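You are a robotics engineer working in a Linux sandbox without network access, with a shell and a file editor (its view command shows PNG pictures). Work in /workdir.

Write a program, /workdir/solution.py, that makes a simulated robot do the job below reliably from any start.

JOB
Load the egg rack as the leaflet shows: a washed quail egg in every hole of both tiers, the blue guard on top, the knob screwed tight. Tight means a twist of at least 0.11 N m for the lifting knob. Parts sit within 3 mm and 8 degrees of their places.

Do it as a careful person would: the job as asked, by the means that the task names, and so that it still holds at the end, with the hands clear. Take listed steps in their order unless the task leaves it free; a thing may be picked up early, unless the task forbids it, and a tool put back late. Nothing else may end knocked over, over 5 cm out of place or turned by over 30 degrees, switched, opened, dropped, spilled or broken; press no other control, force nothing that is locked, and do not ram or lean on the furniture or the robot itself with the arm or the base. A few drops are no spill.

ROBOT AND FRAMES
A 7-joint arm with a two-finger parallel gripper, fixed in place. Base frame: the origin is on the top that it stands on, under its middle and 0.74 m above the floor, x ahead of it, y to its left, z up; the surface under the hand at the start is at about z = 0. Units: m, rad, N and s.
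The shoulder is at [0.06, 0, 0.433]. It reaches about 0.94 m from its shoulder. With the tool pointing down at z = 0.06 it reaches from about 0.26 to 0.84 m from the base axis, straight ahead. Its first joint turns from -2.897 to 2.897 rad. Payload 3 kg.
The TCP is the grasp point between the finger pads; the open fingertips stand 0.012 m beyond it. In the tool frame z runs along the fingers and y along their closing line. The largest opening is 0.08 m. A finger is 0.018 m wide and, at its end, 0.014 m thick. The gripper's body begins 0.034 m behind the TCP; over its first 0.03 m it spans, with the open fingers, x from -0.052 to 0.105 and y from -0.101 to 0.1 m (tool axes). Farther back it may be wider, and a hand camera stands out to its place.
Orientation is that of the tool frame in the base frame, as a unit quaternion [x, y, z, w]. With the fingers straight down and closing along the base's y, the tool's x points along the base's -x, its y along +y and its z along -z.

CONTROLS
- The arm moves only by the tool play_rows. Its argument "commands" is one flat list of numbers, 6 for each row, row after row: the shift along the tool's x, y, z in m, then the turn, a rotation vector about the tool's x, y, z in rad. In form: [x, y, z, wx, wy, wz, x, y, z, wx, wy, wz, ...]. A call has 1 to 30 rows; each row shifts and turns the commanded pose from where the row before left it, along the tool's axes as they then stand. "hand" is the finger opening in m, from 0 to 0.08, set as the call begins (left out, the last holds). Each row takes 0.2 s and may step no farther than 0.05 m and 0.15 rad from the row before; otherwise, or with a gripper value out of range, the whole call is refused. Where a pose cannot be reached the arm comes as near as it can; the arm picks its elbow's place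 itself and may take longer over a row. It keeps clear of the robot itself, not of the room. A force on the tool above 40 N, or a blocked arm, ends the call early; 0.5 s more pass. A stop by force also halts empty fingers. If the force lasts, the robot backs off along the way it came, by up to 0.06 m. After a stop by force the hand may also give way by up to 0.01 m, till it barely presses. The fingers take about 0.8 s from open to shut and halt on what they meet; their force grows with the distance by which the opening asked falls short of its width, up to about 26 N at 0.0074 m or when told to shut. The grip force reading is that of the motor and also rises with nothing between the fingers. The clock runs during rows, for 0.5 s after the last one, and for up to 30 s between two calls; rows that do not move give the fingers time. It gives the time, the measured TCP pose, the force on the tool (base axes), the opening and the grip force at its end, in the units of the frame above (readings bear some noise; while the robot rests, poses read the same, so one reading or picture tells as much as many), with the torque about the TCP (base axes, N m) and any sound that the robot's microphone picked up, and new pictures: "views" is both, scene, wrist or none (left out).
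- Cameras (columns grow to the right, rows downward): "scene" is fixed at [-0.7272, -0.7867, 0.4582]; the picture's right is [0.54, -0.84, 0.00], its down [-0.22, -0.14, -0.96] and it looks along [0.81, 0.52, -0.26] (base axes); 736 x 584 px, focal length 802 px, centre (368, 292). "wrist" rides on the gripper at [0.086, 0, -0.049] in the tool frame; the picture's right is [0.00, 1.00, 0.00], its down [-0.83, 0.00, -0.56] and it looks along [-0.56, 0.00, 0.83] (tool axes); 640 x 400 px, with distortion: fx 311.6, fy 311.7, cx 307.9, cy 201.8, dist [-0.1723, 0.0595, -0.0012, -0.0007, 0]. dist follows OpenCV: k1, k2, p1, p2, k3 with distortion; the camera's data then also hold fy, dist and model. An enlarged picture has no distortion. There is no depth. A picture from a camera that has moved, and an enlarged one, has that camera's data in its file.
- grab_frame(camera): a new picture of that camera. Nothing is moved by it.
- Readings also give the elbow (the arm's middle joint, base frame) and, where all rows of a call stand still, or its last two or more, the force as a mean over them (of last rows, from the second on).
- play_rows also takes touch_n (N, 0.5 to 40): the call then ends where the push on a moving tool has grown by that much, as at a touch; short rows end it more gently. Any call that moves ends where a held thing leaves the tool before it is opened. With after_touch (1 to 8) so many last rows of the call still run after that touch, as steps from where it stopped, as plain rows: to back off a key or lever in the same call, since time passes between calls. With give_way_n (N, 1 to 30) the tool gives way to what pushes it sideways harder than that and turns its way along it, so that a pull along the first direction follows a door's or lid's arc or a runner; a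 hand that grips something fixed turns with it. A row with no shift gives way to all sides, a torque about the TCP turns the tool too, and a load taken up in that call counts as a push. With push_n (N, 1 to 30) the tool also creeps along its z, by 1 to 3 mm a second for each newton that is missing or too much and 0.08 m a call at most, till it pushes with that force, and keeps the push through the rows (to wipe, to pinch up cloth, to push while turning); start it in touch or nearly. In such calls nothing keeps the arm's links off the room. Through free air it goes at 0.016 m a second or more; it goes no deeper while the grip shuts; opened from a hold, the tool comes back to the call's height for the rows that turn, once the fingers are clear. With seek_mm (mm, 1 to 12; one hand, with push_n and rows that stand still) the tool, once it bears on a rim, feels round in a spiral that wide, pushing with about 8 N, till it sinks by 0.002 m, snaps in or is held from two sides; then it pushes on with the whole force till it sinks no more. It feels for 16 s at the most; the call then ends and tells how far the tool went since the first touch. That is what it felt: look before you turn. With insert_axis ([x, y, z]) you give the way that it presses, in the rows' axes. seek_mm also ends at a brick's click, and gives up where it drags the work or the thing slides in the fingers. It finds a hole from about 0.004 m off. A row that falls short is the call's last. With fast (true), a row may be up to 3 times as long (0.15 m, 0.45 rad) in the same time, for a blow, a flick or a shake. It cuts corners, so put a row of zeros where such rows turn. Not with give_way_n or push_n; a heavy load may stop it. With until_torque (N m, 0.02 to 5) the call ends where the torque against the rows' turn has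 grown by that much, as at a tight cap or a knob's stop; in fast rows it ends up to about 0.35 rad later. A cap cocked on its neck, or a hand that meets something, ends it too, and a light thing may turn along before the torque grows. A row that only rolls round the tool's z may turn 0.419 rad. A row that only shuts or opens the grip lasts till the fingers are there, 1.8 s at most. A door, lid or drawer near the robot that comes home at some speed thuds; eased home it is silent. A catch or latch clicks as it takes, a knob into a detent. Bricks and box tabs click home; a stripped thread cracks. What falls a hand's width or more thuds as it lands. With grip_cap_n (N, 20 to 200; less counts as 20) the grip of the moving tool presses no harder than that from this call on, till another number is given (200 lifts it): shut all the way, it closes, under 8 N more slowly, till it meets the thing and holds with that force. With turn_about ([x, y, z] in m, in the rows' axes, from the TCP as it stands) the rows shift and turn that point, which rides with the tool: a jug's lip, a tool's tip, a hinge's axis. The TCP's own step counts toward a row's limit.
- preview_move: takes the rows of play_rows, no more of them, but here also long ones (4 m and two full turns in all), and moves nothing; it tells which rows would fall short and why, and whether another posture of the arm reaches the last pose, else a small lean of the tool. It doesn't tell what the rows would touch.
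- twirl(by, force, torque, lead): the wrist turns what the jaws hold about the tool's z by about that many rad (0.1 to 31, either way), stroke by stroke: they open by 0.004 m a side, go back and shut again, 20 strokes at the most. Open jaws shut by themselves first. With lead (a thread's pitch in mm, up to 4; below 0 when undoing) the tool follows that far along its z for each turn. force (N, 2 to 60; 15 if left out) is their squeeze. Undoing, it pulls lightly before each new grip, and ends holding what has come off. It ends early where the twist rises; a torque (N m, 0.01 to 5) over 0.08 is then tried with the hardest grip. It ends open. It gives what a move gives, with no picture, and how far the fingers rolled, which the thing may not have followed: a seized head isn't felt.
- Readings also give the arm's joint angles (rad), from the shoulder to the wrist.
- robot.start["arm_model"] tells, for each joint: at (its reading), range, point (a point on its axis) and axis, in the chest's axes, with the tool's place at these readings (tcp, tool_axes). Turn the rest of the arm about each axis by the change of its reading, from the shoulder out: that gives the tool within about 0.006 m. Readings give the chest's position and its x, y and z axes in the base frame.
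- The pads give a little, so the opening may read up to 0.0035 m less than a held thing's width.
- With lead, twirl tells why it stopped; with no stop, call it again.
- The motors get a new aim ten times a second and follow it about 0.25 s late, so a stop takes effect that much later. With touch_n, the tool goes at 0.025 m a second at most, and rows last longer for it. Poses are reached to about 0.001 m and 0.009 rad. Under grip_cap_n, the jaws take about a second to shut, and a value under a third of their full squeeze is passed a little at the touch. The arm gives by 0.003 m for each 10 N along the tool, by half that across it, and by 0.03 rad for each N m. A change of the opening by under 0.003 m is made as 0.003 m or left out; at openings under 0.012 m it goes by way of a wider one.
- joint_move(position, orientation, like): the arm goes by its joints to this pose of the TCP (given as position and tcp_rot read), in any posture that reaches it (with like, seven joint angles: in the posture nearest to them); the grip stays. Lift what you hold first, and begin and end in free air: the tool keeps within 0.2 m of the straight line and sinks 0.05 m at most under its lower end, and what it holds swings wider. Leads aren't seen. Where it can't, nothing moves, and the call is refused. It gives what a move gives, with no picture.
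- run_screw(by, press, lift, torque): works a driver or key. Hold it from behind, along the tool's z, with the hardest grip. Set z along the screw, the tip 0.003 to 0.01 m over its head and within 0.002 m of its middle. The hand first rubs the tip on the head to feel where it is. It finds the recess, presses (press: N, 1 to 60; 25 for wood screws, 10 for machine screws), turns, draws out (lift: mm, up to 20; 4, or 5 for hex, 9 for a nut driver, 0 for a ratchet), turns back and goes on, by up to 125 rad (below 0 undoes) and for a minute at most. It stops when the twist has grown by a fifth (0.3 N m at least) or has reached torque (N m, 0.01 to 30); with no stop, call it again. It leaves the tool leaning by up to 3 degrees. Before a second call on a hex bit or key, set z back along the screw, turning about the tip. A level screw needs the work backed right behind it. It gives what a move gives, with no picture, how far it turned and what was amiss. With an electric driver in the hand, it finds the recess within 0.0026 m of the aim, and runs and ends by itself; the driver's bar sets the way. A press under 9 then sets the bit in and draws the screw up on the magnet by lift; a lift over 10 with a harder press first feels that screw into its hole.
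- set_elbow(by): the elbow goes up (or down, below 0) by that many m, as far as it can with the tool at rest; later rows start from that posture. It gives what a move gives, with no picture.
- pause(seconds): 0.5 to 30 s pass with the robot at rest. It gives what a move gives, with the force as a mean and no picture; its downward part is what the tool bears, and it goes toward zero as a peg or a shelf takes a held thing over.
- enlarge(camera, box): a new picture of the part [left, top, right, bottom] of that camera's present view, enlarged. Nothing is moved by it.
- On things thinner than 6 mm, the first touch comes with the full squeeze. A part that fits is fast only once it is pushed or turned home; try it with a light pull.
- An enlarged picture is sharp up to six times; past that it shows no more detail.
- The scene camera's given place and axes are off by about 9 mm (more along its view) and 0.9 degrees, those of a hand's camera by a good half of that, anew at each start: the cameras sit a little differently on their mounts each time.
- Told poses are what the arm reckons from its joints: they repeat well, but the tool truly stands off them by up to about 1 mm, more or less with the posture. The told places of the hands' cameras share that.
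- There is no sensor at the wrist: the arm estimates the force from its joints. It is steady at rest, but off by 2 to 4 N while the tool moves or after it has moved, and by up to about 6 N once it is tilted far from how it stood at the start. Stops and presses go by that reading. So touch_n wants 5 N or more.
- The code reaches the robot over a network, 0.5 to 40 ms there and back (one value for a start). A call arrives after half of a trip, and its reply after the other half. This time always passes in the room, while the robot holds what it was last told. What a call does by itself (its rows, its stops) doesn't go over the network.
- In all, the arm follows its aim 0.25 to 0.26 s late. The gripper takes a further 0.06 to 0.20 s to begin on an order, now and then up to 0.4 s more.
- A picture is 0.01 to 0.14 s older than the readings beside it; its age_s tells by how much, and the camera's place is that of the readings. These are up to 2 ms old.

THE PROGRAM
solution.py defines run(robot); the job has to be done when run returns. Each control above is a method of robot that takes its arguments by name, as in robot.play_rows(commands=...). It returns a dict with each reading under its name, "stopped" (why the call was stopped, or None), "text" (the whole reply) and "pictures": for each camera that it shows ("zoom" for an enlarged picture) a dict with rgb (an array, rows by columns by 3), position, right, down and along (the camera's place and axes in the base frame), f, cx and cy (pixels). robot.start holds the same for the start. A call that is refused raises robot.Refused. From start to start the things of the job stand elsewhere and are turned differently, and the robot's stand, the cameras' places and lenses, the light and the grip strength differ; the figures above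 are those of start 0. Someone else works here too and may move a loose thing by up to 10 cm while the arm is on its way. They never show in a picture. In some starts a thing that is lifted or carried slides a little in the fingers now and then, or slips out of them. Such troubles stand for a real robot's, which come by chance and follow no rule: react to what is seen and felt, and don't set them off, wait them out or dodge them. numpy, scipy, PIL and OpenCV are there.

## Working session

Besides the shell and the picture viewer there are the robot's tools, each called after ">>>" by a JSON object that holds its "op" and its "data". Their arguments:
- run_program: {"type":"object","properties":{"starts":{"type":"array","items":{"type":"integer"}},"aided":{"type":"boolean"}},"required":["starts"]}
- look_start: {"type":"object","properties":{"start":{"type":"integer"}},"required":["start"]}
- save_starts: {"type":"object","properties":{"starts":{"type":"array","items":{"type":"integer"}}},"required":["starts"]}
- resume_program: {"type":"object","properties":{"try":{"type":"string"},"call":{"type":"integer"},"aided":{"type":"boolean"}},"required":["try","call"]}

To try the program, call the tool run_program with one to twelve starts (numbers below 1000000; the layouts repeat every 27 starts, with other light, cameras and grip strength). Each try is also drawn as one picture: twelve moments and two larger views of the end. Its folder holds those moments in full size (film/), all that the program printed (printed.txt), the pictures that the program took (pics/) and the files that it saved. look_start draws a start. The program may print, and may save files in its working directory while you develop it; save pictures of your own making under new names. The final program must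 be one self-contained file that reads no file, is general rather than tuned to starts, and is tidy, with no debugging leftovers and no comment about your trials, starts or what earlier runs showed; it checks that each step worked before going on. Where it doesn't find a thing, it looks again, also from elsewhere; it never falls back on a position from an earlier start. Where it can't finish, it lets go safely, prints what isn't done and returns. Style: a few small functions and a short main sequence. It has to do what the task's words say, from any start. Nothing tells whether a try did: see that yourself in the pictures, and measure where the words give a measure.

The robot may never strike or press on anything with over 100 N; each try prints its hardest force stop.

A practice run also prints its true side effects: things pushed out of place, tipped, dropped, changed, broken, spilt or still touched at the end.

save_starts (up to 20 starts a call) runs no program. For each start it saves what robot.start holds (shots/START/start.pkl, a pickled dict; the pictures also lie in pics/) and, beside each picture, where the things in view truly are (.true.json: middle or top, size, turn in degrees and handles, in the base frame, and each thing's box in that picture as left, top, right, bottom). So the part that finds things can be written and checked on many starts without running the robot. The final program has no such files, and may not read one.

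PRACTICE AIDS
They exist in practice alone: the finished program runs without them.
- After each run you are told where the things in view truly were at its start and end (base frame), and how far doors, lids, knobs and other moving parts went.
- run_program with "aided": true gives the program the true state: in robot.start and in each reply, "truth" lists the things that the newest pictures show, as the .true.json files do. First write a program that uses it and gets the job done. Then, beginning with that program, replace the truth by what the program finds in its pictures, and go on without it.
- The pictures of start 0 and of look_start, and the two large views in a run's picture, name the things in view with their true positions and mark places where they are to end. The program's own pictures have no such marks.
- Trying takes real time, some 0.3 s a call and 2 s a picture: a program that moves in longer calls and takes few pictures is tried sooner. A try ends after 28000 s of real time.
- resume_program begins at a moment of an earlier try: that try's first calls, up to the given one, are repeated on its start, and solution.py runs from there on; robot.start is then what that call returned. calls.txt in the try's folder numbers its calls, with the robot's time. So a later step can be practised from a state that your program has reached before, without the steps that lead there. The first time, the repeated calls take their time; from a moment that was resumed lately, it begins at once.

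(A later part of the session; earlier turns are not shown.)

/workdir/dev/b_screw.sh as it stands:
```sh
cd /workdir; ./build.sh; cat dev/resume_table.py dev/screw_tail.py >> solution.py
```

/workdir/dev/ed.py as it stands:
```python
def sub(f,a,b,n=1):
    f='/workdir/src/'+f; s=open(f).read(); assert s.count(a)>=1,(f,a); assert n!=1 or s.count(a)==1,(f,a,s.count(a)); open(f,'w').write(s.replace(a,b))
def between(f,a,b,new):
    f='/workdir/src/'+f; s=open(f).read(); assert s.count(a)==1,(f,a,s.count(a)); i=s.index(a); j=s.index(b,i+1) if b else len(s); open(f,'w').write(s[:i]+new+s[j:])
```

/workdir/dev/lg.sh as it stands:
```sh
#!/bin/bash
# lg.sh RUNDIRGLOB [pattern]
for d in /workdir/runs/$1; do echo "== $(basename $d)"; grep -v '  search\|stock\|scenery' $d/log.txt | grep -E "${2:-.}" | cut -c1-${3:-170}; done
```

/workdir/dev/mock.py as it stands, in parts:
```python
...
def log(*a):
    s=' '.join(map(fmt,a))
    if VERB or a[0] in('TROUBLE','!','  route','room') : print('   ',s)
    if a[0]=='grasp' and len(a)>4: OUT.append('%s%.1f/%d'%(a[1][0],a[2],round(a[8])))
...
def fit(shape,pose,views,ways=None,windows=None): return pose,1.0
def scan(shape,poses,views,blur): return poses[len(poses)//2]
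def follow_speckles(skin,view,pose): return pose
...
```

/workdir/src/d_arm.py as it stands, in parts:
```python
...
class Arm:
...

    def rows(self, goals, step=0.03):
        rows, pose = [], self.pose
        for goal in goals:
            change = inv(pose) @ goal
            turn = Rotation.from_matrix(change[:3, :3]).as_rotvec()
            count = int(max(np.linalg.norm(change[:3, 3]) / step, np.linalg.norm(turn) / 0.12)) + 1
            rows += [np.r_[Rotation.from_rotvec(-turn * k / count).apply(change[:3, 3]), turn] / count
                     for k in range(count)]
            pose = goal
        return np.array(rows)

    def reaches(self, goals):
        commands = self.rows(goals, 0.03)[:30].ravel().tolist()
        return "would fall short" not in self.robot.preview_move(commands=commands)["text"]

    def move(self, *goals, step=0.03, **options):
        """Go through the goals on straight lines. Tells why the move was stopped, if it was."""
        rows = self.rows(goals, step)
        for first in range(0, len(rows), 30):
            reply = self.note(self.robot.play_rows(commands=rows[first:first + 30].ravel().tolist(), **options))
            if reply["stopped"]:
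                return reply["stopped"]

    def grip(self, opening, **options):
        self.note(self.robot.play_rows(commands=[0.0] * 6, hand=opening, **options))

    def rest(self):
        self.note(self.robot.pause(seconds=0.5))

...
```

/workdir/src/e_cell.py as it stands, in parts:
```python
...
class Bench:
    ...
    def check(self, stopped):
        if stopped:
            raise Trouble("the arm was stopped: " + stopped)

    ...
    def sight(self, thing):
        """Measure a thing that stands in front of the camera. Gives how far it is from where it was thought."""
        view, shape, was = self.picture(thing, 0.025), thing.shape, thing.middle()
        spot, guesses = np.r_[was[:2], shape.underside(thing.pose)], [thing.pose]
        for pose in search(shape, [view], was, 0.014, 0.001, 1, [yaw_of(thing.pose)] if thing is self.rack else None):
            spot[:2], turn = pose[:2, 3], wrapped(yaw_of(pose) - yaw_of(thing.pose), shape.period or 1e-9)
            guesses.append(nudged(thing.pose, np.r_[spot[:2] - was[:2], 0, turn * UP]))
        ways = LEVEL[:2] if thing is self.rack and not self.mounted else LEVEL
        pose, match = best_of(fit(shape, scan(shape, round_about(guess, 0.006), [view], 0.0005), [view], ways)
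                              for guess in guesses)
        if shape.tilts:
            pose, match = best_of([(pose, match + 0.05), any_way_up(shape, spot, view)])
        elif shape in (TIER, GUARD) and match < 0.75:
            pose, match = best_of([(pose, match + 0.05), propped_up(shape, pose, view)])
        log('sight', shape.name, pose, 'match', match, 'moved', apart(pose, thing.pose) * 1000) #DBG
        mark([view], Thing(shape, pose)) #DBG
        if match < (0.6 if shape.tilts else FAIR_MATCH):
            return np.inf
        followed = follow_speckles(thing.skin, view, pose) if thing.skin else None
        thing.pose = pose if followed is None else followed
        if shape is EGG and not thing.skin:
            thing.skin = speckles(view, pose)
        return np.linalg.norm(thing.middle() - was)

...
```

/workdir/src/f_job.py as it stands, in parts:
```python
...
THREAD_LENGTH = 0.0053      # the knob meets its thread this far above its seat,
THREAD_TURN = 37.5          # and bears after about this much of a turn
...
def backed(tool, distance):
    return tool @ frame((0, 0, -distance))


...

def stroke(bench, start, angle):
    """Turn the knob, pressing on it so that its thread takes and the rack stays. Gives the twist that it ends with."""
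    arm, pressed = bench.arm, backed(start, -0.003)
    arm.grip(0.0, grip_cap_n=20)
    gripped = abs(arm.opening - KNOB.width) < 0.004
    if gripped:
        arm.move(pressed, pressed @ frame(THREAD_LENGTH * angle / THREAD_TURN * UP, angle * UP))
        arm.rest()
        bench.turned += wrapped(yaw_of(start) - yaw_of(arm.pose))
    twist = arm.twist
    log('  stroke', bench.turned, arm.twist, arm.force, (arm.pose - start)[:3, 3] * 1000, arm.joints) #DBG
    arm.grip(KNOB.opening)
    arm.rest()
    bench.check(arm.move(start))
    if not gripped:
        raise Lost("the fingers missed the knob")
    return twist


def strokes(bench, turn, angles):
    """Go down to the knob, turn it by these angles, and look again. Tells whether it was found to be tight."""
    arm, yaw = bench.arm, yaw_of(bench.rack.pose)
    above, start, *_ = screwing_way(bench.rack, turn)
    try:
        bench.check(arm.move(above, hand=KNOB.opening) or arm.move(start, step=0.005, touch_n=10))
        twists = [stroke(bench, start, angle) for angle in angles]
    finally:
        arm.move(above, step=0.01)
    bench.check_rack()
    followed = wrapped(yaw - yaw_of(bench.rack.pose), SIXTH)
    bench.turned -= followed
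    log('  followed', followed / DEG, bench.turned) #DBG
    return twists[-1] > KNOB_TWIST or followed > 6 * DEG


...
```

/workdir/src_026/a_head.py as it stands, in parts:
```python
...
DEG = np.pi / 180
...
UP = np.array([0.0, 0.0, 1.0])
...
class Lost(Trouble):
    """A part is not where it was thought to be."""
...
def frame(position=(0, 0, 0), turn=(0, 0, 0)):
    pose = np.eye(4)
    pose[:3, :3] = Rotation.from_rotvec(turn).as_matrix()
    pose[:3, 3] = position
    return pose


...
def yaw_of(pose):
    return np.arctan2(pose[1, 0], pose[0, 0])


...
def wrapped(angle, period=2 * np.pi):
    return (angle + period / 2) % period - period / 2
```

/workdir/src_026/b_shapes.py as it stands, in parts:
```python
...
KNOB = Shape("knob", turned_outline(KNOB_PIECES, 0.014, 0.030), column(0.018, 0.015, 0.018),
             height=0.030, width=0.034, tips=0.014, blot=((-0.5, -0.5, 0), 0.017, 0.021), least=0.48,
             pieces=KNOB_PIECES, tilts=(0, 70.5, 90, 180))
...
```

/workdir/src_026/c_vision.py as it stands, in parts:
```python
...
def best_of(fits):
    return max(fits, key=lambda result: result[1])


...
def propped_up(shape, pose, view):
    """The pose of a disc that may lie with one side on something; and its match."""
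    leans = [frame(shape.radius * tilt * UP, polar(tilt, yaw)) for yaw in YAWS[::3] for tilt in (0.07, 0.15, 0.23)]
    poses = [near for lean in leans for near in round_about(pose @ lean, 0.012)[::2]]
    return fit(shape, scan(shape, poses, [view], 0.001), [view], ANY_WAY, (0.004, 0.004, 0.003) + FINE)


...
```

```bash
cd /workdir && dev/lg.sh '046_*' . 135 | head -36
```

```text
== 046_start103
  6 placed knob [-0.67 -0.41 0.00] 0.83 pic 0
  6 screw 1.16 [0.35 -0.17 0.00 2.97 0.00 0.35 -0.87] [8.16]
  9 sight rack (363.8 110.1 0.0 y-6.1 t0.0) match 0.83 moved 0.54 pic 1
 11 begin [0.44 -0.58 0.40] [2.90 -1.60 1.30] 0.13 45.70 756.80
 12  grip [-0.26 -0.08 0.60] [3.90 -0.80 -0.20] 0.24 33.10 758.10
 13  roll [-0.06 -0.28 0.20] [-1.00 -2.50 17.30] 0.08 33.10 762.20
 14  rest [-0.06 -0.28 0.20] [-2.40 -2.80 18.90] 0.08 33.10 763.20
 15  open [-0.16 -0.28 0.20] [3.10 -1.30 0.10] 0.07 46.10 765.00
 16  rest [-0.16 -0.28 0.20] [3.10 -1.30 0.10] 0.07 46.10 766.00
 17  back [0.84 -0.08 -3.40] [1.90 -0.40 -0.70] 0.29 46.10 769.90
 17 begin [0.84 -0.08 -3.40] [1.90 -0.40 -0.70] 0.29 46.10 769.90
 18  grip [-0.26 0.22 -3.60] [-1.60 -0.70 0.90] 0.23 33.10 771.40
 19  roll [-0.06 -0.08 -3.90] [-1.20 -2.20 0.60] -0.01 33.10 775.60
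 20  rest [-0.06 -0.08 -3.90] [-1.50 -2.90 0.60] 0.00 33.10 776.60
 21  open [1.34 0.02 -2.60] [0.70 -1.10 0.30] 0.08 46.40 777.50
 22  rest [1.14 0.02 -2.80] [0.80 -1.00 0.30] 0.07 46.40 778.50
 23  back [-0.66 -0.28 0.40] [2.60 -0.50 0.00] 0.11 46.40 782.50
 23 begin [-0.66 -0.28 0.40] [2.60 -0.50 0.00] 0.11 46.40 782.50
 24  grip [-0.26 -0.28 0.40] [3.30 0.00 0.40] 0.03 33.10 784.00
 25  roll [-0.26 0.02 0.00] [-0.10 -1.00 15.00] 0.01 33.10 788.10
 26  rest [-0.26 0.02 0.00] [-0.20 -0.70 15.00] 0.00 33.10 789.10
 27  open [-0.26 0.02 -0.10] [2.30 -0.20 -0.70] 0.03 46.10 790.90
 28  rest [-0.26 0.02 -0.10] [2.30 -0.10 -0.70] 0.04 46.10 791.90
 29  still row [-0.26 0.02 -0.10] [2.40 -0.20 -0.70] 0.03 46.10 792.60
 30  back [-0.16 0.62 -2.80] [2.60 -0.30 -0.40] 0.14 46.10 796.50
 30 begin [-0.16 0.62 -2.80] [2.60 -0.30 -0.40] 0.14 46.10 796.50
 31  grip [0.24 0.62 -2.80] [5.70 0.30 -0.60] 0.21 33.50 798.10
 32  roll [-0.26 -1.68 -3.00] [4.90 -4.10 -0.90] 0.05 33.50 802.20
 33  rest [-0.26 -1.68 -3.00] [3.90 -4.40 0.70] 0.06 33.50 803.20
 34  open [-0.66 -0.68 -3.30] [2.70 -1.10 -1.30] 0.11 46.40 804.10
 35  rest [-0.56 -0.78 -3.30] [2.70 -1.10 -1.30] 0.12 46.40 805.20
 36  still row [-0.56 -0.78 -3.30] [2.70 -1.20 -1.30] 0.12 46.40 805.90
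 37  back [0.04 0.82 0.20] [4.00 -1.70 0.20] 0.01 46.40 809.80
 37 Traceback (most recent call last):
  File "solution.py", line 1694, in run
```

```bash
cd /workdir && cat > /tmp/e4.py <<'EOF'
exec(open('/workdir/dev/ed.py').read())
sub('d_arm.py', '''    def rows(self, goals, step=0.03):
        rows, pose = [], self.pose
''', '''    def rows(self, pose, goals, step):
        rows = []
''')
sub('d_arm.py', '''self.rows(goals, 0.03)''', '''self.rows(self.pose, goals, 0.03)''')
sub('d_arm.py', '''    def move(self, *goals, step=0.03, **options):
        """Go through the goals on straight lines. Tells why the move was stopped, if it was."""
        rows = self.rows(goals, step)
''', '''    def move(self, *goals, step=0.03, aim=None, **options):
        """Go through the goals on straight lines. Tells why the move was stopped, if it was.

        `aim` is the pose commanded last, for a tool that something has held off it.
        """
        rows = self.rows(self.pose if aim is None else aim, goals, step)
''')
between('f_job.py', 'def stroke(bench', 'def strokes(', '''def stroke(bench, start, angle):
    """Turn the knob, pressing on it so that its thread takes and the rack stays. Gives the twist that it ends with."""
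    arm, pressed = bench.arm, backed(start, -0.003)
    end = pressed @ frame(THREAD_LENGTH * angle / THREAD_TURN * UP, angle * UP)
    arm.grip(0.0, grip_cap_n=20)
    if abs(arm.opening - KNOB.width) > 0.004:
        arm.grip(KNOB.opening)
        raise Lost("the fingers missed the knob")
    stopped = arm.move(pressed, end, aim=start)
    arm.rest()
    bench.turned += wrapped(yaw_of(start) - yaw_of(arm.pose))
    twist = arm.twist
    log('  stroke', bench.turned, arm.twist, arm.force, (arm.pose - start)[:3, 3] * 1000, arm.joints) #DBG
    arm.grip(KNOB.opening)
    bench.check(stopped or arm.move(start, aim=end))
    return twist


''')
sub('e_cell.py', '''            pose, match = best_of([(pose, match + 0.05), propped_up(shape, pose, view)])
''', '''            pose, match = best_of([(pose, match + 0.05), propped_up(shape, pose, view)])
        elif thing is self.rack and self.mounted and match < 0.75:
            turned = scan(shape, [pose @ frame(turn=yaw * DEG * UP) for yaw in range(-30, 30, 2)], [view], 0.0007)
            pose, match = best_of([(pose, match + 0.02), fit(shape, turned, [view])])
''')
s=open('/workdir/dev/mock.py').read()
s=s.replace("def scan(shape,poses,views,blur): return poses[len(poses)//2]","def scan(shape,poses,views,blur): return poses[1 if shape is KNOB and len(poses)<20 else len(poses)//2]")
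open('/workdir/dev/mock.py','w').write(s)
EOF
python3 /tmp/e4.py; python3 dev/mock.py 021_start29 | tail -3 | cut -c1-200; bash dev/b_screw.sh
```

```text
    room (321.5 129.5 0.0 y0.0 t0.0) [34.47 6.08 0.00] 0.20 [0.72 0.52 -0.05 2.34 -0.27 1.05 -0.14]
The rack is loaded and its knob is tight.
021_start29 calls 702 29s t0.8/45 e1.4/10 e1.4/20 e1.0/10 e0.9/10 e0.9/10 e1.5/10 s2.1/15 t0.5/45 e1.9/10 e1.9/20 e1.5/20 e1.5/10 e1.3/10 e2.4/20 g1.1/0 k0.8/0
1705 solution.py
```

>>> {"op": "resume_program", "data": {"try": "026_start103", "call": 620, "aided": true}}

```text
start 103: the program ran to its end; ended at 1064 s after 172 calls; force stops 0; side effects: none; picture: runs/047_start103/film.png
truly, at the start (base frame, m): egg rack foot middle [0.351, 0.077, 0.067], turned -65.0 degrees; egg tier middle [0.256, -0.115, 0.027], turned -90.0 degrees; washed quail egg middle [0.214, 0.378, 0.03], turned -90.0 degrees; washed quail egg middle [0.214, 0.326, 0.03], turned 0.0 degrees; washed quail egg middle [0.214, 0.274, 0.03], turned 90.0 degrees; washed quail egg middle [0.214, 0.222, 0.03], turned 180.0 degrees; washed quail egg middle [0.266, 0.378, 0.03], turned -90.0 degrees; washed quail egg middle [0.266, 0.326, 0.03], turned 0.0 degrees; egg tier middle [0.256, -0.275, 0.027], turned -90.0 degrees; washed quail egg middle [0.266, 0.274, 0.03], turned 90.0 degrees; washed quail egg middle [0.266, 0.222, 0.03], turned 180.0 degrees; washed quail egg middle [0.318, 0.378, 0.03], turned -90.0 degrees; washed quail egg middle [0.318, 0.326, 0.03], turned 0.0 degrees; washed quail egg middle [0.318, 0.274, 0.03], turned 90.0 degrees; washed quail egg middle [0.318, 0.222, 0.03], turned 180.0 degrees; orange spacer middle [0.357, -0.339, 0.018],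 turned -9.0 degrees
truly, at the end (base frame, m): egg rack foot middle [0.364, 0.11, 0.067], turned -68.0 degrees; egg tier middle [0.364, 0.11, 0.041], turned 52.0 degrees; washed quail egg middle [0.348, 0.153, 0.085], turned 63.0 degrees; washed quail egg middle [0.409, 0.103, 0.084], turned 177.0 degrees; washed quail egg middle [0.319, 0.117, 0.035], turned -3.0 degrees; washed quail egg middle [0.347, 0.153, 0.036], turned 17.0 degrees; egg tier middle [0.364, 0.11, 0.089], turned -130.0 degrees; washed quail egg middle [0.335, 0.075, 0.085], turned -26.0 degrees; washed quail egg middle [0.38, 0.067, 0.084], turned 179.0 degrees; washed quail egg middle [0.392, 0.146, 0.035], turned -133.0 degrees; washed quail egg middle [0.319, 0.118, 0.085], turned 33.0 degrees; washed quail egg middle [0.393, 0.146, 0.085], turned 5.0 degrees; blue egg guard middle [0.364, 0.11, 0.114], turned -69.0 degrees; lifting knob middle [0.364, 0.11, 0.137], turned 102.0 degrees; egg rack leaflet middle [0.592, -0.026, 0.133], turned -88.0 degrees; green egg board middle [0.269, 0.302, 0.016], turned -90.0 degrees
turned 38.78507466428068 rack [0.364, 0.11] -68.0 knob 0.137 rel 170 eggs 4
mounted 17 real 264 s, cpu 4 s
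```

>>> {"op": "resume_program", "data": {"try": "026_start101", "call": 708, "aided": true}}

```text
start 101: the program ran to its end; ended at 2248 s after 1104 calls; force stops 0; side effects: none; picture: runs/048_start101/film.png
truly, at the start (base frame, m): egg rack foot middle [0.312, 0.129, 0.067], turned -99.0 degrees; egg tier middle [0.227, -0.08, 0.027], turned -85.0 degrees; washed quail egg middle [0.214, 0.428, 0.03], turned -90.0 degrees; washed quail egg middle [0.214, 0.376, 0.03], turned 0.0 degrees; washed quail egg middle [0.214, 0.324, 0.03], turned 90.0 degrees; washed quail egg middle [0.214, 0.272, 0.03], turned 180.0 degrees; washed quail egg middle [0.266, 0.428, 0.03], turned -90.0 degrees; washed quail egg middle [0.266, 0.376, 0.03], turned 0.0 degrees; egg tier middle [0.241, -0.239, 0.027], turned -85.0 degrees; washed quail egg middle [0.266, 0.324, 0.03], turned 90.0 degrees; washed quail egg middle [0.266, 0.272, 0.03], turned 180.0 degrees; washed quail egg middle [0.318, 0.428, 0.03], turned -90.0 degrees; washed quail egg middle [0.318, 0.376, 0.03], turned 0.0 degrees; washed quail egg middle [0.318, 0.324, 0.03], turned 90.0 degrees; washed quail egg middle [0.318, 0.272, 0.03], turned 180.0 degrees; orange spacer middle [0.393, -0.169, 0.018], turned -86.0 degrees
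truly, at the end (base frame, m): egg rack foot middle [0.336, 0.129, 0.067], turned 176.0 degrees; egg tier middle [0.336, 0.129, 0.089], turned 175.0 degrees; washed quail egg middle [0.29, 0.132, 0.035], turned 65.0 degrees; washed quail egg middle [0.361, 0.168, 0.035], turned -26.0 degrees; washed quail egg middle [0.291, 0.133, 0.085], turned -45.0 degrees; washed quail egg middle [0.315, 0.17, 0.035], turned 21.0 degrees; washed quail egg middle [0.311, 0.091, 0.035], turned -114.0 degrees; egg tier middle [0.336, 0.129, 0.041], turned -63.0 degrees; washed quail egg middle [0.317, 0.171, 0.084], turned -57.0 degrees; washed quail egg middle [0.362, 0.167, 0.084], turned -100.0 degrees; washed quail egg middle [0.31, 0.091, 0.084], turned -101.0 degrees; washed quail egg middle [0.382, 0.126, 0.084], turned -11.0 degrees; washed quail egg middle [0.356, 0.088, 0.084], turned 122.0 degrees; blue egg guard middle [0.336, 0.13, 0.114], turned -126.0 degrees; lifting knob middle [0.336, 0.129, 0.137], turned 89.0 degrees; egg rack leaflet middle [0.62, 0.121, 0.133], turned -85.0 degrees
^
  File "solution.py", line 1620, in persist
    raise Trouble(reason)
<run_path>.Trouble: the knob does not get tight

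mounted 17 real 872 s, cpu 33 s
```

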